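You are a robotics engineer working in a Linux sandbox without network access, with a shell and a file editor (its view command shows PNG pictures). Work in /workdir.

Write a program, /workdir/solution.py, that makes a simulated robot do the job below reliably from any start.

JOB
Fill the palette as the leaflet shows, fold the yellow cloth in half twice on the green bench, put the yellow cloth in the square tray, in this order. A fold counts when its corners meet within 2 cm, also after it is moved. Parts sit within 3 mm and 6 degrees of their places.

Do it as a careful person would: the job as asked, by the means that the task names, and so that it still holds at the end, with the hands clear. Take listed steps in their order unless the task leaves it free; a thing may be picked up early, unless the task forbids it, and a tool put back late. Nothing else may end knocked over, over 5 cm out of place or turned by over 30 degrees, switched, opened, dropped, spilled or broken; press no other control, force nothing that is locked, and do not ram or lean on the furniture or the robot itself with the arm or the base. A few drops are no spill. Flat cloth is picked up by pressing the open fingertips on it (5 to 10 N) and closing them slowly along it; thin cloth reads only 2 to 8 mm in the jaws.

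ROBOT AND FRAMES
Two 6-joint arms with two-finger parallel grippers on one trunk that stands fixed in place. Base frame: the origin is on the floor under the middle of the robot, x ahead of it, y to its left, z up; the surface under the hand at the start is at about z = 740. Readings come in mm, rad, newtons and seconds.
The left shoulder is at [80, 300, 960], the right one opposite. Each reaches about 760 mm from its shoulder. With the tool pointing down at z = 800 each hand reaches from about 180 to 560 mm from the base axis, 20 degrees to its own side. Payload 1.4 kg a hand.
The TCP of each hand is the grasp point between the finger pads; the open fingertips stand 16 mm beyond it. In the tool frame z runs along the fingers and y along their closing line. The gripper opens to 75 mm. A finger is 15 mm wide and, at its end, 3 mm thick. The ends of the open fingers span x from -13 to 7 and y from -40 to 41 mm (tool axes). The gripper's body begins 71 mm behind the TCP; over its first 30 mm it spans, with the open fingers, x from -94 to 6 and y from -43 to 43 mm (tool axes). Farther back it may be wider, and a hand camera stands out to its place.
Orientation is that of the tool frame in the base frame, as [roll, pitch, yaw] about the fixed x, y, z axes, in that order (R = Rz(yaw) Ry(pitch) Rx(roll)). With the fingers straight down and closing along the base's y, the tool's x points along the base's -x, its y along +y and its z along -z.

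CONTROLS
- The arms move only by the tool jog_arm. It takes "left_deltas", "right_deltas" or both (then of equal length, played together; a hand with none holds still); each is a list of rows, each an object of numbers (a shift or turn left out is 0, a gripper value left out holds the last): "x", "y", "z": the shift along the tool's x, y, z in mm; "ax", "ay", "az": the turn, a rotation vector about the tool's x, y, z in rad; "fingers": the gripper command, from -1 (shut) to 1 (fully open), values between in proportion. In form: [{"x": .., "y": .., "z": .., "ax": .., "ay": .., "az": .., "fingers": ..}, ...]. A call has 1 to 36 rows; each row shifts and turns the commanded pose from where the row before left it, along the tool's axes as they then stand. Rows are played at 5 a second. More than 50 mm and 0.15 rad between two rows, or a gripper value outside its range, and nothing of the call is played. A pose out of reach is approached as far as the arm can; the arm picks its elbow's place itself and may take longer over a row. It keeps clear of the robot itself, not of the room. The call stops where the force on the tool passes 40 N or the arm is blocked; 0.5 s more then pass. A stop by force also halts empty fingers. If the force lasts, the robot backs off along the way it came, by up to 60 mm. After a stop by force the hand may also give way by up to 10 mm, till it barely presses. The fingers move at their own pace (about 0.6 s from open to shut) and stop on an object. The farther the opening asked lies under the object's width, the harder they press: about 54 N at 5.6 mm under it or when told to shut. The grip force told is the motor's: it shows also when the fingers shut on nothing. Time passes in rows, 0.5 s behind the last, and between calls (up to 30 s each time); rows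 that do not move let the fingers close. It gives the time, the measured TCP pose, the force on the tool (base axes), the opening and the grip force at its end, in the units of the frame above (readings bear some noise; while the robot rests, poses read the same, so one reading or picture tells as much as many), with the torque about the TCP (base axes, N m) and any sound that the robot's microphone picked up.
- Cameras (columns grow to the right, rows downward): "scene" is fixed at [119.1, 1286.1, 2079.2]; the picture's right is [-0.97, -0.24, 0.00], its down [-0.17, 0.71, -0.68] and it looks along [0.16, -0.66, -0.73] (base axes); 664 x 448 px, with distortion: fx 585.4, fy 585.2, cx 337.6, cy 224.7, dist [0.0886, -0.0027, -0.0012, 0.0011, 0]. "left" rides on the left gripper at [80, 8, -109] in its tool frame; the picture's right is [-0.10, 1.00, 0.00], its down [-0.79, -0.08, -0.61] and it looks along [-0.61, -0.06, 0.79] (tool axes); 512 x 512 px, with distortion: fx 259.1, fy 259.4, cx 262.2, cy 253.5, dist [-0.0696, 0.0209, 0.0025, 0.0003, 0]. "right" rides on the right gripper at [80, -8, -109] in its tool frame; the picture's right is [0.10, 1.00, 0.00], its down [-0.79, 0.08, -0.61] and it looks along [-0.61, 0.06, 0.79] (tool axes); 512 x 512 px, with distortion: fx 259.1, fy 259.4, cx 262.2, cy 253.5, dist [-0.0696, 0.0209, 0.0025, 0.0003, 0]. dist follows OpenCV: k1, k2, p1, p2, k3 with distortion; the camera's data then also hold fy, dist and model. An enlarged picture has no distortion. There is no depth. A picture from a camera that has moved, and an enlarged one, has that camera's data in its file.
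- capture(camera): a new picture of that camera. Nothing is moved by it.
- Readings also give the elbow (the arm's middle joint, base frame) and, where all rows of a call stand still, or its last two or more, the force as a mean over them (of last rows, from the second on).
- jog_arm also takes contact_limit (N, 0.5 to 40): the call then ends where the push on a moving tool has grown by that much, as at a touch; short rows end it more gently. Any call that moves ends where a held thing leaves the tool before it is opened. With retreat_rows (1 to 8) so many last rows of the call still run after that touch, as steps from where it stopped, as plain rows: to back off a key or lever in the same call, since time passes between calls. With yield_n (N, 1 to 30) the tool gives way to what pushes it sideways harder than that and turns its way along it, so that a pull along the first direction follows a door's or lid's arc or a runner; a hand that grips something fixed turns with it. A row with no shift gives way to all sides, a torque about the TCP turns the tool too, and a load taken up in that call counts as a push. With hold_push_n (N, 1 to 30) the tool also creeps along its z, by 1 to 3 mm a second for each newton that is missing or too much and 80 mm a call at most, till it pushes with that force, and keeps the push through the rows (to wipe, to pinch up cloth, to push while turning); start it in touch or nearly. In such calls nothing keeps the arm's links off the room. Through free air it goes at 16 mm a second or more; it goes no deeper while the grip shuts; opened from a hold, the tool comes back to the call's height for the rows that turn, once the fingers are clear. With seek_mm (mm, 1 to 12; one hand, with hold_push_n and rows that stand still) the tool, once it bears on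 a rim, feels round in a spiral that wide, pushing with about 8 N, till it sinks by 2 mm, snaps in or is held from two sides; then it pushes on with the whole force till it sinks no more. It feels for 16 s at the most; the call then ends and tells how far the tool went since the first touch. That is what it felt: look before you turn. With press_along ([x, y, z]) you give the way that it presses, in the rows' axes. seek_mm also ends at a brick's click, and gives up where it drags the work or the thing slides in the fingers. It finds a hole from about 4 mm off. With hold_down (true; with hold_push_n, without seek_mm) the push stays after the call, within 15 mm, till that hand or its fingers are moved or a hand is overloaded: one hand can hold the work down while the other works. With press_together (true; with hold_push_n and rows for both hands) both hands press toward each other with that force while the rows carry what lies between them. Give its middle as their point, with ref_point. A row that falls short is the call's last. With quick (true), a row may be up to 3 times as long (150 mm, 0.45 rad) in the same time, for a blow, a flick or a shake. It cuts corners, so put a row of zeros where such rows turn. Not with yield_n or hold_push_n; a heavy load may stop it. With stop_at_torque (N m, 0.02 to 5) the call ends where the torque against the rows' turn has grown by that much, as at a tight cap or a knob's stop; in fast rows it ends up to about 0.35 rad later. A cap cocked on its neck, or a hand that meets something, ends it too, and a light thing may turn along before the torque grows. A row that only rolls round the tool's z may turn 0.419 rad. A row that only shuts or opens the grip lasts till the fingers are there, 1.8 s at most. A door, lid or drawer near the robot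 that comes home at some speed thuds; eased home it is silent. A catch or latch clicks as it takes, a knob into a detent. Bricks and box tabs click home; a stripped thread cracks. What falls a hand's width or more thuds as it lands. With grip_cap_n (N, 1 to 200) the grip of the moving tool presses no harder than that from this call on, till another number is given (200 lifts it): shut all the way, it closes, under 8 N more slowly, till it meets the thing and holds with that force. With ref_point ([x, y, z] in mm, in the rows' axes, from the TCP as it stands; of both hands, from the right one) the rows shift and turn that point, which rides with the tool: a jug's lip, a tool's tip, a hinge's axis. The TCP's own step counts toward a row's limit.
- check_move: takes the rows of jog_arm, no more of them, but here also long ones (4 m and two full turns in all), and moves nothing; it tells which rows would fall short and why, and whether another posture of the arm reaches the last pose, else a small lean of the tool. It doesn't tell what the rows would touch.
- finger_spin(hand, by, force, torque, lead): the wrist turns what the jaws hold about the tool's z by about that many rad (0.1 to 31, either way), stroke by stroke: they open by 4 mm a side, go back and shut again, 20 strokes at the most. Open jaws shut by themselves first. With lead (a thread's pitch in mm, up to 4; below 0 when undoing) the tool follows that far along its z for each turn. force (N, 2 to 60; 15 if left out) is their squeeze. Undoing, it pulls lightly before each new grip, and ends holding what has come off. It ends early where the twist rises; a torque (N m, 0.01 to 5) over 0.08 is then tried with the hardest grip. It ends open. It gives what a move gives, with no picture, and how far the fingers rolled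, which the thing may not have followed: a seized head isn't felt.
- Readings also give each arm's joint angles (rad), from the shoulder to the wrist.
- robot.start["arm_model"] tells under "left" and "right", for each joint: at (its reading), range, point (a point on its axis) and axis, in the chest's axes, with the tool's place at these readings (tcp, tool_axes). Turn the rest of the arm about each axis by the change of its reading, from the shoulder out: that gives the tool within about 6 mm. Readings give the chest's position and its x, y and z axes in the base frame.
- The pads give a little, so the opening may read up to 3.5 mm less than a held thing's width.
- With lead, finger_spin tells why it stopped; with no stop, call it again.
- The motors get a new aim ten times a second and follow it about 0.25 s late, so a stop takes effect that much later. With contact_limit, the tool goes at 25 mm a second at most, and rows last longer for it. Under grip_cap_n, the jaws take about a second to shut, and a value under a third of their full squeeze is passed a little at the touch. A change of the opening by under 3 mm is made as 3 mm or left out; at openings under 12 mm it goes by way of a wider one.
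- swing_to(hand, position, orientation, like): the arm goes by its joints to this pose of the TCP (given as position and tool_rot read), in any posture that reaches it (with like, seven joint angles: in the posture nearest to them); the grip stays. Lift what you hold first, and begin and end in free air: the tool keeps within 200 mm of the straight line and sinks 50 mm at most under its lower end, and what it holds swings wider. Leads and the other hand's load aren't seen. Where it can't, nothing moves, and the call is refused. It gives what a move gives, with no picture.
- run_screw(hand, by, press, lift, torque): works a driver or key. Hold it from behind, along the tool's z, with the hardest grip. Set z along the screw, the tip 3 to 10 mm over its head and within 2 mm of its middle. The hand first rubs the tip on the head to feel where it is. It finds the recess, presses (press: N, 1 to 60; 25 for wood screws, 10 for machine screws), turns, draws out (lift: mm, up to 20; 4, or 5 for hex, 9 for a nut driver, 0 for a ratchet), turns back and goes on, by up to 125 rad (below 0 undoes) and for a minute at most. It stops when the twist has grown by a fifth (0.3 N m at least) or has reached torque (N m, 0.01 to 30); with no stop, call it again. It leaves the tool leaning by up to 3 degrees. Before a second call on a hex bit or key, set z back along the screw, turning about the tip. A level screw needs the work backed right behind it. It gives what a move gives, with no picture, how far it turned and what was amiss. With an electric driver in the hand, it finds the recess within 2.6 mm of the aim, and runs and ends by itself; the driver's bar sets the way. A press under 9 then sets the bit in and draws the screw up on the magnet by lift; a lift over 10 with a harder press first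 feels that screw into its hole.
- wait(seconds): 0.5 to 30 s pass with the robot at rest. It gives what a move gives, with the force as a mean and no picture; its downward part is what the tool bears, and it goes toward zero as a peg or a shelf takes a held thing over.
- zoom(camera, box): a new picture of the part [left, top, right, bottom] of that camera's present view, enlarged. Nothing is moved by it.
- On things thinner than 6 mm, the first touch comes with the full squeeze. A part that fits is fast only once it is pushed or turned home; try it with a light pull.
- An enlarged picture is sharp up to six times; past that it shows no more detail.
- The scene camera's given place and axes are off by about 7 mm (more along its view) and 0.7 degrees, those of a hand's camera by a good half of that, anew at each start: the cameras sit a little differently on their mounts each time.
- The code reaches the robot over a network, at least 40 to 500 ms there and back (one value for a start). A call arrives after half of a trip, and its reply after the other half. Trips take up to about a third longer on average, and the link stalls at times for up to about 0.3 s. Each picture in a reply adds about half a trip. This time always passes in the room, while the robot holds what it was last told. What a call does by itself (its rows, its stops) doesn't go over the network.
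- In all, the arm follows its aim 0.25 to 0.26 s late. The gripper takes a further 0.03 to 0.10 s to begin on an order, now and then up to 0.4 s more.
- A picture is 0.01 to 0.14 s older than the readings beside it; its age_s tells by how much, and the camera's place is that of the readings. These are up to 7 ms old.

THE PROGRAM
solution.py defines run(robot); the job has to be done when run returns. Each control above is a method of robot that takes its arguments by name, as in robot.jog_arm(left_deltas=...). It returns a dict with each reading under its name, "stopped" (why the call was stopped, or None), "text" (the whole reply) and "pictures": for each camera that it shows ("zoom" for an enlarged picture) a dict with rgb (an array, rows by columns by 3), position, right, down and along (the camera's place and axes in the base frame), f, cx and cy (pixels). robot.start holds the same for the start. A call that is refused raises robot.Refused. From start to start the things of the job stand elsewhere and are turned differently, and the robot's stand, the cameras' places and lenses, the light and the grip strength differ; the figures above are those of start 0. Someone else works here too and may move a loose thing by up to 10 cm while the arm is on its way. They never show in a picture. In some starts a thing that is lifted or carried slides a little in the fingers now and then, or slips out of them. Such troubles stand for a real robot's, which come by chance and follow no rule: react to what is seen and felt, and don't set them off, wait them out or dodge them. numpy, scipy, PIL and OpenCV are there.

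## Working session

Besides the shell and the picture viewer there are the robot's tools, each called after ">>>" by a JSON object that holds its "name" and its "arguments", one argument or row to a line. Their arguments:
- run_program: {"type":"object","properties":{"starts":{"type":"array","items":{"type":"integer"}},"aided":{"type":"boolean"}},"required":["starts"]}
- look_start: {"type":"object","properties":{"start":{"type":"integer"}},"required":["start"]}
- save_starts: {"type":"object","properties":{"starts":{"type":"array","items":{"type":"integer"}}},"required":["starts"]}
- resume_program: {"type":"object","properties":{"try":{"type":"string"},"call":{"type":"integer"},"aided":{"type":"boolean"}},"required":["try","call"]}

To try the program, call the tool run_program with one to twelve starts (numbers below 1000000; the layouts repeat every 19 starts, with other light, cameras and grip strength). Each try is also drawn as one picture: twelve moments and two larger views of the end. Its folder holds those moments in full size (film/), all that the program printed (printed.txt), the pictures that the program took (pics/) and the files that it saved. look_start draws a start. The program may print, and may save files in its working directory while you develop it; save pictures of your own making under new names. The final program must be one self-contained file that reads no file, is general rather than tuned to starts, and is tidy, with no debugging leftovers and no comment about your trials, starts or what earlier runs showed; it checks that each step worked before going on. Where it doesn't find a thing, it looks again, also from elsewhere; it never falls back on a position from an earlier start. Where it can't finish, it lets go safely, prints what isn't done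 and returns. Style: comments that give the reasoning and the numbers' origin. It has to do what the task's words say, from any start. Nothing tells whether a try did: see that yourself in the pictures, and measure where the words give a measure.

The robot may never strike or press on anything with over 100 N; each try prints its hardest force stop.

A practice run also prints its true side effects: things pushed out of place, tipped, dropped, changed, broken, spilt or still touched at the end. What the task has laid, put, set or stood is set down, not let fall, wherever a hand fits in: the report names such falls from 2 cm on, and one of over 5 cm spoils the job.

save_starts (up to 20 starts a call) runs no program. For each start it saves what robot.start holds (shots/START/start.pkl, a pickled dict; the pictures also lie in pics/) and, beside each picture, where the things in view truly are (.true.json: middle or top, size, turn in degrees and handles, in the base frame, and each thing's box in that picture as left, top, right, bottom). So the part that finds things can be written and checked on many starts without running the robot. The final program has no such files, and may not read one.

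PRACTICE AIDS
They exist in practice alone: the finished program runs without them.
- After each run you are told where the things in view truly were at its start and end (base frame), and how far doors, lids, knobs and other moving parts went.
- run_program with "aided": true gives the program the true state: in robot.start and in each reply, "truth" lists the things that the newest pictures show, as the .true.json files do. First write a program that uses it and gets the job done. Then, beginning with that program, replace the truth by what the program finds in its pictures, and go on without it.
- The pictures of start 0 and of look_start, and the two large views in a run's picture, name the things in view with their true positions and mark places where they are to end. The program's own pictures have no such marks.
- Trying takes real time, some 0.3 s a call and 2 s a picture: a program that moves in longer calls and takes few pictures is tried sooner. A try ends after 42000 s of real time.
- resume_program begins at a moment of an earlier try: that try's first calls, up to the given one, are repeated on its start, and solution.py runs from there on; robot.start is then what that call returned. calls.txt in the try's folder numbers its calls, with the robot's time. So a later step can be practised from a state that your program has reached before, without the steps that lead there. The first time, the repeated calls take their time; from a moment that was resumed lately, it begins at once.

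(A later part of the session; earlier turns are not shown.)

```bash
cd /workdir; sed -n 248,380p src/70_fold.py; cat src/50_tray.py
```

```text
    # ---- spreading

    def swing(self, half, hem, way, *stations):
        """Swings the hanging cloth down away from the robot (way 1) or toward it, so that it trails out flat behind x = hem."""
        self.carry(half, (hem - way * 30, 310), step=35)
        self.rig.wait(0.5)
        # A hem that touches down steeply or slowly may roll under.
        self.carry(half, *[(hem + way * along, up) for along, up in ((60, 275), *stations)], step=45, quick=True)

    def lay_out(self, half, way):
        """Lays all of the hanging cloth down, and lets go; a far hem is kept within easy reach."""
        hem = self.place[0] - SIDE / 2 if way > 0 else min(self.place[0] + SIDE / 2, 565)
        self.swing(half, hem, way, (190, 150), (250, 65))
        self.carry(half, (hem + way * 280, 30), step=30)
        report('  laid')  #dev
        self.used = [tips_of(arm.pose) for arm in self.rig.arms]
        self.let_go(self.rig.arms)

    def peel(self, arm, length):
        """Draws the held near corner up and outward, till the edge that showed as `length` has unrolled; takes its other corner."""
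        rig, other, start = self.rig, self.rig.other(arm), at_height(tips_of(arm.pose), BENCH)
        out = np.clip(2 * (SIDE - length) - 55, 50, 170)  # a fold rolls half as far as its upper layer goes

        def draw(*stations):
            rig.move(arm, *[arm.within_reach(on_tips(start + [x, arm.side * y, up], hand_down(-arm.side * 1.27, lean)))
                            for x, y, up, lean in stations], step=25)

        draw((10, 0, 70, 0.15))
        for out in (out, min(out + 50, 195)):
            # The last step lets the end of the edge sink back onto the bench.
            draw((35, out, 185, 0.3), (35, out + 40, 115, 0.35))
            guess = at_height(tips_of(arm.pose), BENCH) - [45, arm.side * 200, 0]
            rig.move(other, leaning(other, guess + [50, other.side * 60, 130], 0.0), opening=JAW)
            tips = [tip for tip in tips_in(rig.look(other, guess, 280)) if norm(tip.point - guess) < 110 and tip.inward @ level(arm.side * np.pi / 4) > 0.5]
            report('  peeled'); note('   guess', guess, [(tip.point, round(tip.doubt, 1)) for tip in tips], 'log', len(LOG) - 1); scene_at(rig, guess + [120, 0, 0], 550)  #dev
            tip = min(tips, key=lambda tip: tip.doubt, default=None)
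            # An edge that hangs out in full ends 205 to 235 mm from the hand.
            if tip and (tip.doubt < 1.2 or norm(tip.point - tips_of(arm.pose)) > 205):
                break
        if tip:
            # The holding hand leans away, to make room for the other one.
            rig.move(arm, arm.within_reach(on_tips(tips_of(arm.pose), hand_down(-arm.side * 1.27, 0.6))), step=25)
        if tip is None or not self.take({other: Hold(End(at_height(tip.point, BENCH), tip.inward, 1, tip.doubt < 1.2), arm.side * np.pi / 4)}):
            raise Disturbed("no second corner comes out of the cloth")

    def take_edge(self):
        """If the cloth lies about open, takes its near edge or else its far one by the corners; gives the way to lay it, or None."""
        rig, frame = self.rig, self.cloth.frame()
        if self.cloth.area < 0.58 * SIDE ** 2:
            return None

        def corners_at(*points):
            corners = {arm: self.cloth.corner_near(point, 55) for arm, point in zip(rig.arms, points)}
            corners = {arm: corner for arm, corner in corners.items() if corner and corner.doubt < 3}
            return corners, corners[rig.right].point - corners[rig.left].point if len(corners) == 2 else unit(points[1] - points[0]) * 250

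        def hold(arm, corner, inward, way):
            return Hold(End(corner.point, inward, 1, True, corner.height), way * arm.side * np.pi / 4)

        def take_both(corners, line, way):
            return self.take({arm: hold(arm, corner, level(heading(line) - way * (np.pi / 2 - arm.side * np.pi / 4)), way) for arm, corner in corners.items()})

        (near, line), (far, far_line) = corners_at(frame[3], frame[0]), corners_at(frame[2], frame[1])
        if abs(norm(line) - SIDE) < 20 and take_both(near, line, -1):
            return -1
        # Hung from its far corners, the cloth drops what is turned under at its near ones. The two means take turns.
        self.far_next = not self.far_next
        if self.far_next and norm(far_line) > 255 and take_both(far, far_line, 1):
            return 1
        # One side is rolled under or pleated. The end of that fold looks like a corner, but stands higher and grips thicker.
        for arm in sorted(near, key=lambda arm: near[arm].height + 2 * near[arm].doubt):
            rig.move(rig.other(arm), above(rig.other(arm)), parked(rig.other(arm)))
            if self.take({arm: hold(arm, near[arm], near[arm].inward, -1)}):
                if arm.width < ONE_LAYER:
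                    self.peel(arm, norm(line))
                    return -1
                self.let_go([arm])
        return None

    def spread(self):
        """Hangs the cloth up by two ends. If they are clean corners it is folded, else laid out; tells whether it was folded."""
        way = self.take_edge() or next((way for holds, way in self.pairs()[:8] if self.take(holds)), None)
        if way is None:
            raise Disturbed("the hands can't get at the cloth")
        clean = way < 0 and all(hold.end.flat and arm.width < ONE_LAYER for arm, hold in self.holds.items())
        half = self.hang(self.hem if clean else self.place[0] - 100 * way)
        # An edge that falls short of its length has a pleat in one of the grips.
        if clean and half + np.mean([hold.aside for hold in self.holds.values()]) > SIDE / 2 - 10 and self.fold_once(half):
            return True
        self.lay_out(half, way)
        return False

    # ---- the first fold

    def sight_hem(self, guesses, reach):
        """The hem's corners ({arm: point}); None if one isn't there."""
        inward = unit(np.subtract(*guesses.values()))
        corners = {arm: self.sight_corner(arm, guess, inward * arm.side, np.cross(inward, UP), reach) for arm, guess in guesses.items()}
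        return None if any(corner is None for corner in corners.values()) else corners

    def over_hem(self, corners, half, *stations, step=20):
        """Both hands take their corners through stations (how far these are short of the hem's corners, height over the bench)."""
        left, right = self.rig.arms
        along = heading(corners[left] - corners[right]) - np.pi / 2
        middle = (corners[left] + corners[right]) / 2
        paths = {arm: [self.holding(arm, at_height(middle, hold.floor) + rot_z(along) @ [short + FLAP[arm.name], arm.side * half - self.offset() + STAGGER, up], along)
                       for short, up in stations] for arm, hold in self.holds.items()}
        self.rig.move_both(paths, step=step)
        return {arm: path[-1] for arm, path in paths.items()}

    def lay_hem(self, half):
        """Lays the lower half of the hanging cloth away from the robot, and comes back over it; gives the hem's corners or None."""
        arms, hem = self.rig.arms, self.hem
        self.swing(half, hem, 1, (160, 155))
        self.carry(half, (hem + 215, 100), (hem + 185, 112), (hem + 148, 110), step=24)
        report('  back')  #dev
        corners = self.sight_hem({arm: np.array([hem + 5, self.place[1] + arm.side * SIDE / 2, BENCH]) for arm in arms}, 60)
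        if corners is None:
            return None
        line = corners[arms[0]] - corners[arms[1]]
        if abs(norm(line) - SIDE) > 18 or abs(line[0]) > 55:
            note('  bad hem', line)  #dev
            return None
        # Cloth doesn't slide on cloth, so the fold has to roll to its place while the upper half is still in the air.
        self.over_hem(corners, half, (60, 98), (40, 74))
        report('  near')  #dev
        return self.sight_hem(corners, 36) or corners

    def let_unroll(self, poses, way):
        """Lets go of borders with the fingers pointing ahead, so that their loops open before their rims touch down."""
        rig = self.rig
        poses = {arm: pitched(T, -way, 0.6) for arm, T in poses.items()}
        rig.move_both({arm: [T] for arm, T in poses.items()}, step=12)


# ------------------------------------------------------------------ the tray

TRAY_HALF, TRAY_WALL = 110.0, 6.0
TRAY_FLOOR, TRAY_TOP = BENCH + 5, BENCH + 30


def find_tray(views):
    """The tray's pose at the height of its floor, turned by less than 45 degrees."""
    def shape(x, y):
        out = np.maximum(abs(x), abs(y)) - TRAY_HALF
        band, around = (out > -18) & (out < 0), (out >= 0) & (out < 18)
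        return band / band.sum() - around / around.sum()

    # Upright walls stand where the pictures show wood both at their foot and at their top.
    grid = Bench.grid
    wood, other = np.zeros((2,) + grid.shape)
    for view in views:
        green, wooden, _ = materials(view)
        wood += view.from_above(wooden, grid, TRAY_TOP)
        other += np.maximum(view.from_above(green, grid, BENCH), view.from_above(green, grid, TRAY_TOP))
    score, T = match_shape(np.clip(wood, 0, 1) * np.clip(1 - other, 0, 1), grid, shape, 185, np.arange(-45, 45, 1.5) * DEG)
    if score < 0.55:
        raise Disturbed("the tray is nowhere to be seen")
    return shifted(T, UP * TRAY_FLOOR)


def slide_tray(rig, bench, tray, goal):
    """Takes the tray by its right wall, and slides it along the bench to another pose: sideways first, then in or out."""
    arm = rig.right
    wall = at_height(apply(tray, [0, TRAY_WALL / 2 - TRAY_HALF, 0]), TRAY_TOP - 14)
    moves = [T @ inverse(tray) for T in (shifted(goal, [tray[0, 3] - goal[0, 3], 0, 0]), goal)]
    ways = [(cost, T) for cost, T in stances(bench, arm, wall, heading(tray[:3, 1]))
            if all(bench.allows(arm, move @ T, BENCH + 25, 0.04) for move in moves)]
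    if not ways:
        raise Disturbed("the hand can't get at the tray")
    T = min(ways, key=lambda way: way[0])[1]
    rig.move(arm, above(arm), above(arm, BENCH + 90, T), shifted(T, UP * 30), opening=26)
    rig.settle({arm: shifted(T, UP * 30)}, 2, 2)
    rig.move(arm, T, step=10)
    rig.fingers([arm], 0)
    held = 2 < arm.width < 10
    if held:
        rig.move(arm, *[move @ T for move in moves], step=15)
    rig.fingers([arm], 22)
    rig.move(arm, shifted(arm.pose, UP * 30), above(arm), step=25)
    if not held:
        raise Disturbed("the jaws didn't close on the tray")
```

```bash
cd /workdir; cat src/35_bench.py; cat exp/common.py exp/e34.py exp/dev.py exp/cl.py mk.sh
```

```text
# ------------------------------------------------------------------ the bench

# Under white light the bench has a hue of 85 to 110 degrees and a saturation near 0.18; board
# and tray have 30 to 35 and 0.4 to 0.55, the cloth 37 to 50 (60 in a glare) and 0.6 or more.
TIPS = np.array([1.0, 0.0, 16.0])  # the middle of the fingertips' ends, in tool axes


def hue_and_saturation(colour):
    hsv = cv2.cvtColor(np.asarray(colour, np.float32).reshape(-1, 1, 3), cv2.COLOR_RGB2HSV).reshape(np.shape(colour))
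    return hsv[..., 0], hsv[..., 1]


def materials(view):
    """Masks of the bench's green, of wood and of the cloth's yellow."""
    hue, saturation = hue_and_saturation(blur(view.colour, 0.7))
    clear = view.clear_of_hand()
    green = (hue > 62) & (hue < 135) & (saturation > 0.085) & (saturation < 0.32)
    yellow = (hue < 64) & (saturation > np.interp(hue, [33, 38, 50], [1.0, 0.55, 0.38]))
    wood = (hue > 27) & (hue < 42) & (saturation > 0.25) & (saturation < 0.66) & ~yellow
    return green & clear, wood & clear, yellow & clear


def depth_inside(mask, cell):
    """How far (mm) each cell of a mask lies from its edge."""
    return cv2.distanceTransform(mask.astype(np.uint8), cv2.DIST_L2, cv2.DIST_MASK_PRECISE) * cell


def largest_part(mask):
    labels, count = ndimage.label(mask)
    return labels == np.bincount(labels.ravel(), minlength=2)[1:].argmax() + 1


def on_tips(point, R):
    """The TCP pose that puts the fingertips at a point."""
    return pose(point - R @ TIPS, R)


def tips_of(T):
    return apply(T, TIPS)


class Bench:
    """Maps of the bench, from pictures that both hands take from high above it."""

    grid = Grid((100, -600), (860, 760), 3.0)

    def __init__(self, views, palette):
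        self.views, grid = views, self.grid
        votes = np.zeros((5,) + grid.shape)
        for view in views:
            green, wood, yellow = materials(view)
            # At half a pan's height, a cell is free air if bench or board shows behind it.
            for index, (mask, height) in enumerate([(green, 0), (wood, 9), (yellow, 5), (green | wood, 14), (view.clear_of_hand(), 14)]):
                votes[index] += view.from_above(mask, grid, BENCH + height)
        green, self.wood, yellow, free = votes[:4] > 0.5 * np.maximum(votes[4], 1)
        self.bare = ndimage.binary_opening(votes[0] > 0.5, iterations=2)
        self.cloth = largest_part(ndimage.binary_opening(yellow, iterations=2))
        self.to_cloth = depth_inside(~self.cloth, grid.cell)
        points = grid.points(PALETTE_TOP)
        local = apply(inverse(palette), points)
        self.palette = within(local[..., 0], local[..., 1], np.add(PALETTE_HALF, 4))
        x, y = points[..., 0], points[..., 1]
        self.near = np.percentile(np.where(green, x, np.inf).min(1)[green.any(1)], 30)
        self.right_end = np.percentile(np.where(green, y, np.inf).min(0)[green.any(0)], 30)
        # All else that stands there is either large, as the leaflet and the shelves are, or may be a pan.
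        standing = ~free & ~self.palette & (self.to_cloth > 6)
        solid = depth_inside(depth_inside(~standing, grid.cell) < 7, grid.cell) > 40
        self.large = depth_inside(~solid, grid.cell) < 36
        self.small = standing & ~self.large & (x > self.near)
        self.far = ndimage.minimum_filter1d(np.where(self.large & (x > 450), x, x.max()).min(1), 11)

    def has_room(self, points):
        """Whether points are clear of what stands at the back; the leaflet leans back by 0.73 mm a mm."""
        far = np.interp(points[:, 1], self.grid.low[1] + np.arange(len(self.far)) * self.grid.cell, self.far)
        return np.all(points[:, 0] < far + 0.6 * (points[:, 2] - BENCH))

    def allows(self, arm, T, floor=BENCH + 30, margin=0.05, opening=JAW):
        """Whether the arm reaches T, with the hand's body above `floor` and all of the hand in free room."""
        body = apply(T, hand_points(opening)[4:])
        return body[:, 2].min() > floor and hand_is_clear(arm, T, BENCH - 25, margin, opening) and self.has_room(body)


def survey(rig, palette):
    """Looks over the whole bench with both hands, near to far, and parks them."""
    views = []
    rig.move_both({arm: [above(arm)] for arm in rig.arms}, opening=JAW)
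    for x, z, lean in ((250, 1020, 0.0), (380, 1000, 0.15), (460, 1020, 0.42)):
        rig.move_both({arm: [pose([x, y, z], hand_down(0, lean))] for arm, y in zip(rig.arms, (330, -180))})
        views += [rig.look(arm) for arm in rig.arms]
    rig.move(rig.right, parked(rig.right))
    return Bench(views, palette)


def above(arm, height=BENCH + 130, T=None):
    """A pose, or the present one, raised till the fingertips are at a height; far out it also draws back."""
    low = arm.goal if T is None else T
    T = shifted(low, UP * max(0, height - tips_of(low)[2]))
    while arm.slack(T) < 0.02 and norm(T[:2, 3] - arm.base[:2]) > 300:
        T = shifted(T, -5 * level(heading(T[:3, 3] - arm.base)))
    return T if arm.slack(T) >= 0 else arm.within_reach(low)


def draw_back(rig):
    """Raises both hands, and takes those that are near the middle out toward their own sides."""
    rig.move_both({arm: [above(arm, BENCH + 100)] for arm in rig.arms})
    rig.move_both({arm: [above(arm, BENCH + 130, shifted(arm.goal, [0, arm.side * max(0, 200 - arm.side * arm.goal[1, 3]), 0]))] for arm in rig.arms})


def step_aside(rig, arm, by):
    """After a mishap: lifts a hand off what it is at and takes it toward its own side, as far as it gets."""
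    arm.aim = arm.read
    for shift in ([0, arm.side * 8, 45], [0, arm.side * by, 30]):
        rig.play({arm: [arm.within_reach(shifted(arm.pose, shift))]}, step=25)


def hover(rig, bench, arm, point, distance, turn=0.0):
    """Brings a hand's camera to look at a point from as steeply above as it gets; tells whether it could."""
    outward = heading(point - arm.base)
    for lean in np.arange(0, 0.9, 0.08):
        for yaw in (turn, turn + 0.9, turn - 0.9, 1.7, -1.7):
            T = camera_on(arm, hand_down(outward + yaw, lean, outward), point, distance, (0, -0.55))
            if tips_of(T)[2] > BENCH + 70 and bench.allows(arm, T, BENCH + 90, 0.08):
                rig.move(arm, above(arm, min(tips_of(T)[2], BENCH + 100)), T)
                return True
    return False


def leaning(arm, tips, yaw, margin=0.08):
    """The fingertips at a point, the hand turned to `yaw` and leant outward no more than the reach needs."""
    for lean in np.arange(0, 1.5, 0.05):
        T = on_tips(tips, hand_down(yaw, lean, heading(tips - arm.base)))
        if arm.slack(T) > margin:
            return T
    raise Disturbed("a point is out of reach")


def yaw_of(T):
    return heading(np.cross(T[:3, 1], UP))


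def stances(bench, arm, tips, across):
    """The poses with the fingertips on a point and the jaws closing along a heading, each with its cost."""
    for yaw in (across - np.pi / 2, across + np.pi / 2):
        for lean in np.arange(-0.49, 0.71, 0.07):
            T = on_tips(tips, hand_down(yaw, lean))
            if bench.allows(arm, T, BENCH + 25, 0.07) and arm.slack(shifted(T, UP * 35)) > 0.02:
                yield abs(lean) + 0.2 * abs(arm.joints(T)[5]), T


def stance(bench, arm, tips, across):
    return min(stances(bench, arm, tips, across), key=lambda each: each[0], default=(0, None))[1]


def eased(arm, T):
    """A stance, leant about its closing line till the arm has room to press and to lift there."""
    for lean in sorted(np.arange(-6, 7) * 0.05, key=abs):
        leant = on_tips(tips_of(T), T[:3, :3] @ rot_y(lean))
        if min(arm.slack(shifted(leant, UP * up)) for up in (-5, 25)) > 0.04:
            return leant
    raise Disturbed("a point is out of reach")


def pitched(T, way, angle):
    """A pose turned about its fingertips, so that the hand leans toward a level direction."""
    return on_tips(tips_of(T), rot(np.cross(UP, way) * angle) @ T[:3, :3])


def tilt_for(step, opening):
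    """The tilt at which one fingertip stands `step` mm lower than the other; by 0.17 rad the cloth is caught."""
    return min(np.arctan2(step, opening + 3), 0.17)


def bearing(arm, T, force):
    """The pose to command, so that the soft joints hold the hand at T while its fingertips bear on something with a force."""
    q = arm.motors_for(T)
    levers = np.array([tips_of(arm.forward(q + turn)) - tips_of(arm.forward(q)) for turn in np.eye(6) * 1e-4]) / 1e-4
    return arm.true_of(arm.forward(q + levers @ force / 1000 / STIFFNESS))


def pinch(rig, arm, T, opening, force, way=None, step=0.0, lead=None):
    """Presses the open fingertips on cloth from close above, and shuts them slowly along it.

    A level hand takes only the top layer. To take all layers at a rim that is `step` mm thick, the
    outer finger is kept that much lower, on the bench, and ploughs `way` toward the inner one.
    """
    way = level(heading(T[:3, 1])) if way is None else way
    T = pitched(T, -way, tilt_for(step, opening))
    rig.move(arm, shifted(T, UP * 10), step=20, opening=opening)
    rig.settle({arm: shifted(T, UP * 10)}, 1.5, 3)
    rig.play({arm: [shifted(T, -UP * 2)]}, step=6)
    # A command that only goes down would also push the hand some 20 mm away from its shoulder.
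    push = 0 * UP if lead is None else way * lead - UP * force * 0.85
    if lead is not None:
        rig.play({arm: [bearing(arm, T, push)]}, step=6, loaded=True)
    down, forward, axis = np.array([-UP, way * (step > 0), np.cross(way, UP)]) @ T[:3, :3]

    def press(widths, turns):
        rows = [row(forward * go / 2, axis * turn, width) for width, turn, go in zip(widths, turns, -np.diff(widths, prepend=widths[0]))]
        return rig.send({arm: rows}, hold_push_n=force, press_along=down.tolist(), ref_point=TIPS.tolist())

    press([opening] * (7 if lead is None else 4), [0] * 7)  # the soft joints take two seconds to build up the push, and tilt the hand as they do
    down_at = arm.pose
    for _ in range(3):
        widths = [opening, *np.linspace(opening, 0, int(opening / 4) + 1), 0]  # the jaws mangle steps under 3 mm
        tilt = np.arcsin(arm.pose[2, 1] * np.sign(arm.pose[:3, 1] @ way))
        stopped = press(widths, np.diff([tilt] + [tilt_for(step, width) for width in widths]))
        # The robot takes a ridge that shifts in the jaws for a thing that it has lost, and stops.
        if "left the tool" not in (stopped or ""):
            break
        opening = arm.width
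    arm.opening, arm.aim = 0, arm.read_of(bearing(arm, arm.pose, push))
    return down_at


def draw_cloth_aside(rig, bench, height):
    """Takes the cloth where it is widest, and draws it to a bare place away from the pans."""
    grid, points = bench.grid, bench.grid.points(BENCH)
    middle = points[np.unravel_index(depth_inside(bench.cloth, grid.cell).argmax(), grid.shape)]
    taken = depth_inside(bench.bare | (bench.to_cloth < 12), grid.cell) < 12
    # A hidden pan most likely lies under the cloth's side that is toward the palette.
    cost = 2.0 * taken + (bench.to_cloth < 35) * np.clip(0.3 + (points[..., 1] - middle[1]) / 100, 0, 1.5)
    moves = []
    for by in (length * level(angle) for length in (70, 100, 130) for angle in np.arange(0, 2 * np.pi, 0.25)):
        for arm in rig.arms:
            if norm((middle + by - arm.base)[:2]) < 540 and 270 < (middle + by)[0] < 510:
                moves.append((grid.sample(cost, points[bench.cloth] + by).mean() + norm(middle - arm.base) / 5000, arm, by))
    _, arm, by = min(moves, key=lambda move: move[0], default=(0, None, None))
    T = arm and stance(bench, arm, middle, heading(cv2.PCACompute(points[bench.cloth], None)[1][0]) + np.pi / 2)
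    if T is None:
        raise Disturbed("the hand can't get at the cloth")
    note('aside', arm.name, middle, by)  #dev
    rig.move(rig.other(arm), above(rig.other(arm)), parked(rig.other(arm)))
    rig.move(arm, above(arm), above(arm, BENCH + 90, T), opening=55)
    pinch(rig, arm, T, 55, 5.0)
    rig.play({arm: [leaning(arm, middle + share * by + UP * z, yaw_of(T)) for share, z in ((0, height), (1, height), (1, 12))]}, step=25)
    rig.fingers([arm], 55)
    rig.move(arm, above(arm), parked(arm))
def dev_clear(F):
    "carries pans that lie in the cloth's place onto the palette"
    rig=F.rig; a=rig.left; k=0
    for n,t in list(TRUTH.items()):
        if 'paint' not in n or t['centre'][1]>F.place[1]+SIDE/2+32 or F.bench.grid.sample(F.bench.to_cloth,np.array([t['centre']]))[0]<1 or t['centre'][1]>F.palette[1,3]-112 and t['centre'][1]>F.place[1]+SIDE/2+20: continue
        p=np.array(t['centre'],float); T=stance(F.bench,a,at_height(p,max(744,t['foot_top_z'][1]-12)),t['yaw']*DEG)
        if T is None: continue
        rig.move(a,above(a,BENCH+70),above(a,BENCH+70,T),shifted(T,UP*25),opening=42); rig.play({a:[T]},step=15); rig.fingers([a],0)
        rig.play({a:[above(a,BENCH+70),leaning(a,apply(F.palette,[-60+45*(k%3),25-50*(k//3),0])*[1,1,0]+UP*(BENCH+70),0),leaning(a,apply(F.palette,[-60+45*(k%3),25-50*(k//3),0])*[1,1,0]+UP*(BENCH+24),0)]}); rig.fingers([a],45); k+=1
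    rig.move(a,above(a)); note('cleared',k)
def stack(): 
    C=own(); return at_height(C.mean(0),BENCH)
def views(F,arm,p):
    rig=F.rig
    for yaw,lean in ((0.3,0.0),(-1.3,0.35)):
        T=camera_on(arm,hand_down(yaw,lean),p,190,(0,-0.35)); T=above(arm,BENCH+60,T)
        if F.bench.allows(arm,T,BENCH+40,0.04): rig.move(arm,T,opening=JAW); rig.look(arm,p,150)
IDX=[]
_report=report
def report(tag):
    C=own()
    if tag=='  back':
        o=np.argsort(C[:,2]); h,t=sorted(o[:2],key=lambda i:-C[i,1]),sorted(o[2:],key=lambda i:-C[i,1]); IDX[:]=[h[0],t[0],t[1],h[1]]
    if not IDX or TAG[0].startswith('round'): return _report(tag)
    C=C[IDX]; t=TRUTH['yellow cloth']; D=sorted(norm(C[i]-C[j]) for i in range(4) for j in range(i)); I=lambda v:np.round(v).astype(int).tolist()
    if D[-1]>200: note(tag,'L1',I(C[0]),'2-1',I(C[1]-C[0]),'| L4',I(C[3]),'3-4',I(C[2]-C[3]),'d',I([norm(C[1]-C[0]),norm(C[2]-C[3])]),'top',t['top_z'],'log',len(LOG))
    else: note(tag,'L1',I(C[0]),'2',I(C[1]-C[0]),'3',I(C[2]-C[0]),'4',I(C[3]-C[0]),'max',I(D[-1]),'top',t['top_z'],'log',len(LOG))
    return D
def inspect(F,arm,p,outward):
    rig=F.rig
    for lean in (0.32,0.05):
        for turn in (0,0.3,-0.3,0.6,-0.6):
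            T=above(arm,BENCH+50,camera_on(arm,hand_down(heading(-outward)+turn,lean),p,190,(0,-0.35)))
            if F.bench.allows(arm,T,BENCH+40,0.04): rig.move(arm,T,opening=JAW); rig.look(arm,p,170); break
def trouble(e): note('TROUBLE',e,[(f.name,f.lineno) for f in traceback.extract_tb(e.__traceback__)][1:])
ROUND=[0]
def spread_and_fold(F,mid,rounds):
    for _ in range(rounds):
        TAG[0]='round%d'%ROUND[0]; ROUND[0]+=1
        try:
            see(F,mid); mid=F.place; F.holds={}
            if F.spread(): return True
        except Disturbed as e:
            trouble(e); F.put_down(); mid=F.cloth.middle
def DEV_HELD(arm): return apply(inverse(arm.pose),own()[IDX][2:]).round().astype(int).tolist()
def DEV_SCENE(rig,p): scene_at(rig,p+[75,-50,0],280)
ORDER=[19,6,9,2,10,21,25,14,28,38,44,47]; N=ORDER.index(START) if START in ORDER and 'N' not in os.environ else int(os.environ.get('N',0))
PLAN='abU'[N%3]; K=N//3
DEV_BITE=36; DEV_ALONG=32; DEV_FLAP2=2; DEV_H2=14; DEV_PITCH=0.8; DEV_PAT=4; DEV_LEAD=2.0
DEV_RIGHT_FIRST=0; DEV_SPAN=128; DEV_SHORT_R=48; DEV_RISE=12; DEV_BITE4=40
DEV_WAY=[[(0.03,36),(0.12,52)],[(0.5,55)],[(0.85,48)],[(0.94,40),(1,26)]]
if PLAN!='U': STAGGER=0.0
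def second(F):
    if PLAN=='U': return F.fold_again()
    return fold_middle(F,PLAN=='b',(8,0) if PLAN=='b' else (8,14),bool(K%2),[36,30][K//2],95)
def main(rig,pal):
    LIMIT[:]=[rig.robot.time+800,3,time.time()-T0+1500]; F=Folder(rig,pal); L,R=rig.arms; I=lambda D:np.round(D).astype(int).tolist(); now=lambda:('call',rig.robot.calls,round(time.time()-T0))
    TAG[0]='room'; F.make_room(); mid=F.bench.grid.points(BENCH)[F.bench.cloth].mean(0); dev_clear(F)
    if not spread_and_fold(F,mid,3): print('not flat'); return
    mid=at_height([F.hem+80,F.place[1]],BENCH); c=see(F,mid); D=report('FOLD1'); print(PLAN,'rounds',ROUND[0],'fold1',I(D[:2]),*now())
    if D[1]>75: return
    TAG[0]='fold2'; low=second(F); TAG[0]='stack'; D=report('FOLD2'); print('fold2',I(D[-1]),*now()); inspect(F,L,low,level(0.75*np.pi)); c=see(F,low+[75,-75,0])
    if D[-1]>60 or PLAN!='U': return
    TAG[0]='tray'; F.put_in_tray(); print('tray',I(report('TRAY')[-1]),*now())
    TAG[0]='intray'; rig.move(R,parked(R)); inspect(F,L,stack(),level(0.75*np.pi)); rig.move(L,above(L),parked(L))
    print(F.tray[:3,3],TRUTH['square tray']['centre']); slide_tray(rig,F.bench,F.tray,F.tray_home); print('home',I(report('HOME')[-1]))


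# ---- dev helpers
import pickle,time,os,traceback
np.set_printoptions(precision=1,suppress=True,linewidth=200)
LOG=[]; TAG=['']; TRUTH={}; LIMIT=[900,3,3000]; TROUBLES=[0]; T0=time.time()
class Spy:
    def __init__(s,robot): s.r=robot; s.start=robot.start; s.Refused=robot.Refused; s.time=robot.start.get('time',0); s.note(robot.start); s.last=robot.start
    def note(s,r):
        for t in r.get('truth') or []:
            if 'centre' in t: TRUTH[t['name']]=t
        s.time=r.get('time',s.time); s.last=r
        if 'time' in r: s.reading=r
    def __getattr__(s,n):
        f=getattr(s.r,n)
        def g(**k):
            s.calls=s.__dict__.get('calls',0)+1
            if s.time-s.start.get('time',0)>LIMIT[0] or time.time()-T0>LIMIT[2]: raise KeyboardInterrupt('watchdog time')
            if TROUBLES[0]>LIMIT[1]: raise KeyboardInterrupt('watchdog troubles')
            r=f(**k); s.note(r)
            if 'time' in r and 'yellow cloth' in TRUTH: print(s.calls,TAG[0],r['time'],r['left_position'],r['right_position'],r['left_gripper_width'],r['right_gripper_width'],r['left_ft_force'][2],r['right_ft_force'][2],TRUTH['yellow cloth']['own_corners'],file=open('trace.txt','a'))
            odd=[x for x in r if len(x)>22 and 'joint' not in x and 'times' not in x]
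            if odd or r.get('stopped'): note('  call',s.calls,n,r.get('stopped'),[(x,r[x]) for x in odd])
            return r
        return g
_look=Rig.look
def look(self,arm,*a):
    v=_look(self,arm,*a)
    LOG.append(dict(cam=arm.name,tag=TAG[0],pic=dict(rgb=v.rgb,f=v.focal[0],fy=v.focal[1],cx=v.centre[0],cy=v.centre[1],dist=v.dist),read=v.read,width=v.width,errors=arm.errors.copy(),given=arm.given_mount,wb=arm.white_balance,
        truth={k:dict(t) for k,t in TRUTH.items()},time=self.robot.time,call=self.robot.__dict__.get('calls',0),poses={a.name:a.pose for a in self.arms},widths={a.name:a.width for a in self.arms}))
    v.index=len(LOG)-1
    return v
Rig.look=look
class Jpg:
    def __init__(s,a): s.b=cv2.imencode('.jpg',np.ascontiguousarray(a),[cv2.IMWRITE_JPEG_QUALITY,96,cv2.IMWRITE_JPEG_SAMPLING_FACTOR,cv2.IMWRITE_JPEG_SAMPLING_FACTOR_444])[1]
    def __reduce__(s): return cv2.imdecode,(s.b,1)
def save(**k): pickle.dump([dict(l,pic=dict(l['pic'],rgb=Jpg(l['pic']['rgb']))) for l in LOG],open('log.pkl','wb')); pickle.dump(k,open('state.pkl','wb'))
def true_pose(name):
    t=TRUTH[name]; return pose(t['centre'],rot_z(t['yaw']*DEG))
START=int(os.path.basename(os.getcwd()).split('start')[-1].split('_')[0]) if 'start' in os.path.basename(os.getcwd()) else -1
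def setup(robot,fresh=False):
    "rig with the calibration cached for this start"
    robot=Spy(robot); f=f'/workdir/cal/{START}.pkl'
    if os.path.exists(f) and not fresh:
        c=pickle.load(open(f,'rb'))
        if 'left' not in robot.start.get('pictures',{}) or 'right' not in robot.start['pictures']:
            robot.start=dict(robot.wait(seconds=.5)); robot.start['pictures']={n:dict(p,rgb=np.zeros((512,512,3),'u1')) for n,p in c['pics'].items()}
        rig=Rig(robot)
        for a in rig.arms: a.given_mount=c[a.name]['given']; a.set_errors(c[a.name]['errors']); a.white_balance=c[a.name]['wb']
        return rig,c['pal']
    rig=Rig(robot); TAG[0]='cal'; pal=calibrate(rig)
    pics={n:{k:v for k,v in robot.start['pictures'][n].items() if k!='rgb'} for n in ('left','right')}
    c={a.name:dict(given=a.given_mount,errors=a.errors,wb=a.white_balance) for a in rig.arms}|dict(pal=pal,pics=pics)
    pickle.dump(c,open('cal.pkl','wb'))
    try: pickle.dump(c,open(f,'wb'))
    except Exception as e: print('cannot cache',e)
    return rig,pal
def scene(rig,box=None,tag=None):
    p=(rig.robot.capture(camera='scene')['pictures']['scene'] if box is None else rig.robot.zoom(camera='scene',box=box)['pictures']['zoom'])
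    LOG.append(dict(cam='scene',tag=tag or TAG[0],pic=p,truth={k:dict(t) for k,t in TRUTH.items()},time=rig.robot.time,call=rig.robot.calls))
def scene_at(rig,p,size=500,tag=None):
    c=rig.robot.start['pictures'].get('scene') or pickle.load(open(f'/workdir/shots/{START}/start.pkl','rb'))['pictures']['scene']
    q=apply(inverse(camera_pose(c)),p); u=q[:2]/q[2]*c['f']+[c['cx'],c['cy']]; h=size/2/q[2]*c['f']
    u=np.clip(u,h,[664-h,448-h]); scene(rig,[int(u[0]-h),int(u[1]-h),int(u[0]+h),int(u[1]+h)],tag)
def own(): return np.array(TRUTH['yellow cloth']['own_corners'])
def run(robot):
    t0=time.time(); rig=None
    try:
        rig,pal=setup(robot); main(rig,pal)
    except (Exception,KeyboardInterrupt) as e:
        tb=traceback.extract_tb(e.__traceback__); print('EXC',repr(e)[:150],[(f.name,f.lineno) for f in tb][1:])
    finally:
        save(**STATE); print('real',round(time.time()-t0),rig and rig.robot.time)
STATE={}
def note(*a):
    TROUBLES[0]+=str(a[0]).startswith('TROUBLE'); print(*a,file=open('notes.txt','a'))
def pan_errs(pans):
    o=[]
    for p in pans:
        tn=min([k for k in TRUTH if 'paint' in k],key=lambda k:norm(p.middle-TRUTH[k]['centre'])); u=TRUTH[tn]
        o.append(f"{p.hue}/{tn.split()[0]} {p.middle-u['centre']} {np.arccos(p.pose[2,2])/DEG:.0f}/{u['tilt']} {p.shade:.2f}")
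    return o
def report(tag):
    C=own(); t=TRUTH['yellow cloth']; D=sorted(norm(C[i]-C[j]) for i in range(4) for j in range(i))
    note(tag,C.astype(int).tolist(),'d',np.round(D).astype(int),t['lies_open'],t['top_z'])
    return D
def DEV_PANS(points):
    return np.any([norm(points[...,:2]-t['centre'][:2])<18 for k,t in TRUTH.items() if 'paint' in k],axis=0)
def see(F,mid):
    F.cloth=c=see_cloth(F.rig,mid); f=c.frame(); report('SEEN')
    note('  area %.2f'%(c.area/SIDE**2),c.whole,norm(f-np.roll(f,1,0)),'call',F.rig.robot.calls,'log',len(LOG),'t',F.rig.robot.time)
    for k in c.corners: note('    ',k.point[:2],'h %.0f doubt %.1f true %.0f'%(k.height,k.doubt,norm(own()[:,:2]-k.point[:2]).min()))
    return c
import json
RNG=np.random.default_rng(START+1000*int(os.path.basename(os.getcwd())[:3]) if START>=0 else 0)
def DEV_PINCH(layers,corner):
    o,w=[[(-6,42),(8,32),(8,44)],[(-10,46),(8,40)],None,[(-12,62),(8,50)]][layers-1][RNG.integers(3 if layers==1 else 2)]
    return o,w,float(RNG.choice([5,9]))
def DEV_TRIAL(arm,corner,point,inward,**k):
    C=own(); s=np.sign(arm.pose[:3,1]@inward) or 1; H=apply(inverse(arm.pose),C)*[1,s,1]; H=H[np.argsort(norm(H))][:k['layers']]
    k=dict(k,tag=TAG[0],arm=arm.name[0],x=point[0],y=point[1],doubt=corner.doubt,w1=arm.width,log=len(LOG)-1)
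    k={a:(round(float(b),1) if not isinstance(b,str) else b) for a,b in k.items()}; k['held']=H.round().astype(int).tolist()
    print(json.dumps(k),file=open('trials.txt','a')); note('  pinch',k['arm'],k['outer'],k['open'],k['force'],'w',k['w0'],k['w1'],k['held'])
class TrueCorner:
    def __init__(s,p,mid): s.point=at_height(p,BENCH); s.inward=unit(at_height(mid-p,0)); s.height=0; s.doubt=0
def true_flat():
    C=own(); S=norm(C-np.roll(C,1,0)); m=C.mean(0)
    if S.min()<275 or TRUTH['yellow cloth']['lies_open']<0.92 or C[:,2].max()>756: return None
    C=sorted(C,key=lambda c:heading(c-m))
    return [TrueCorner(c,m) for c in C] if abs(heading(C[1]-C[0]))<0.3 else None
#!/bin/sh
# dev build: sources + dev helpers + experiment
cd /workdir; cat src/[1-8]*.py exp/dev.py exp/cl.py "$@" > solution.py; python3 exp/names.py solution.py
```

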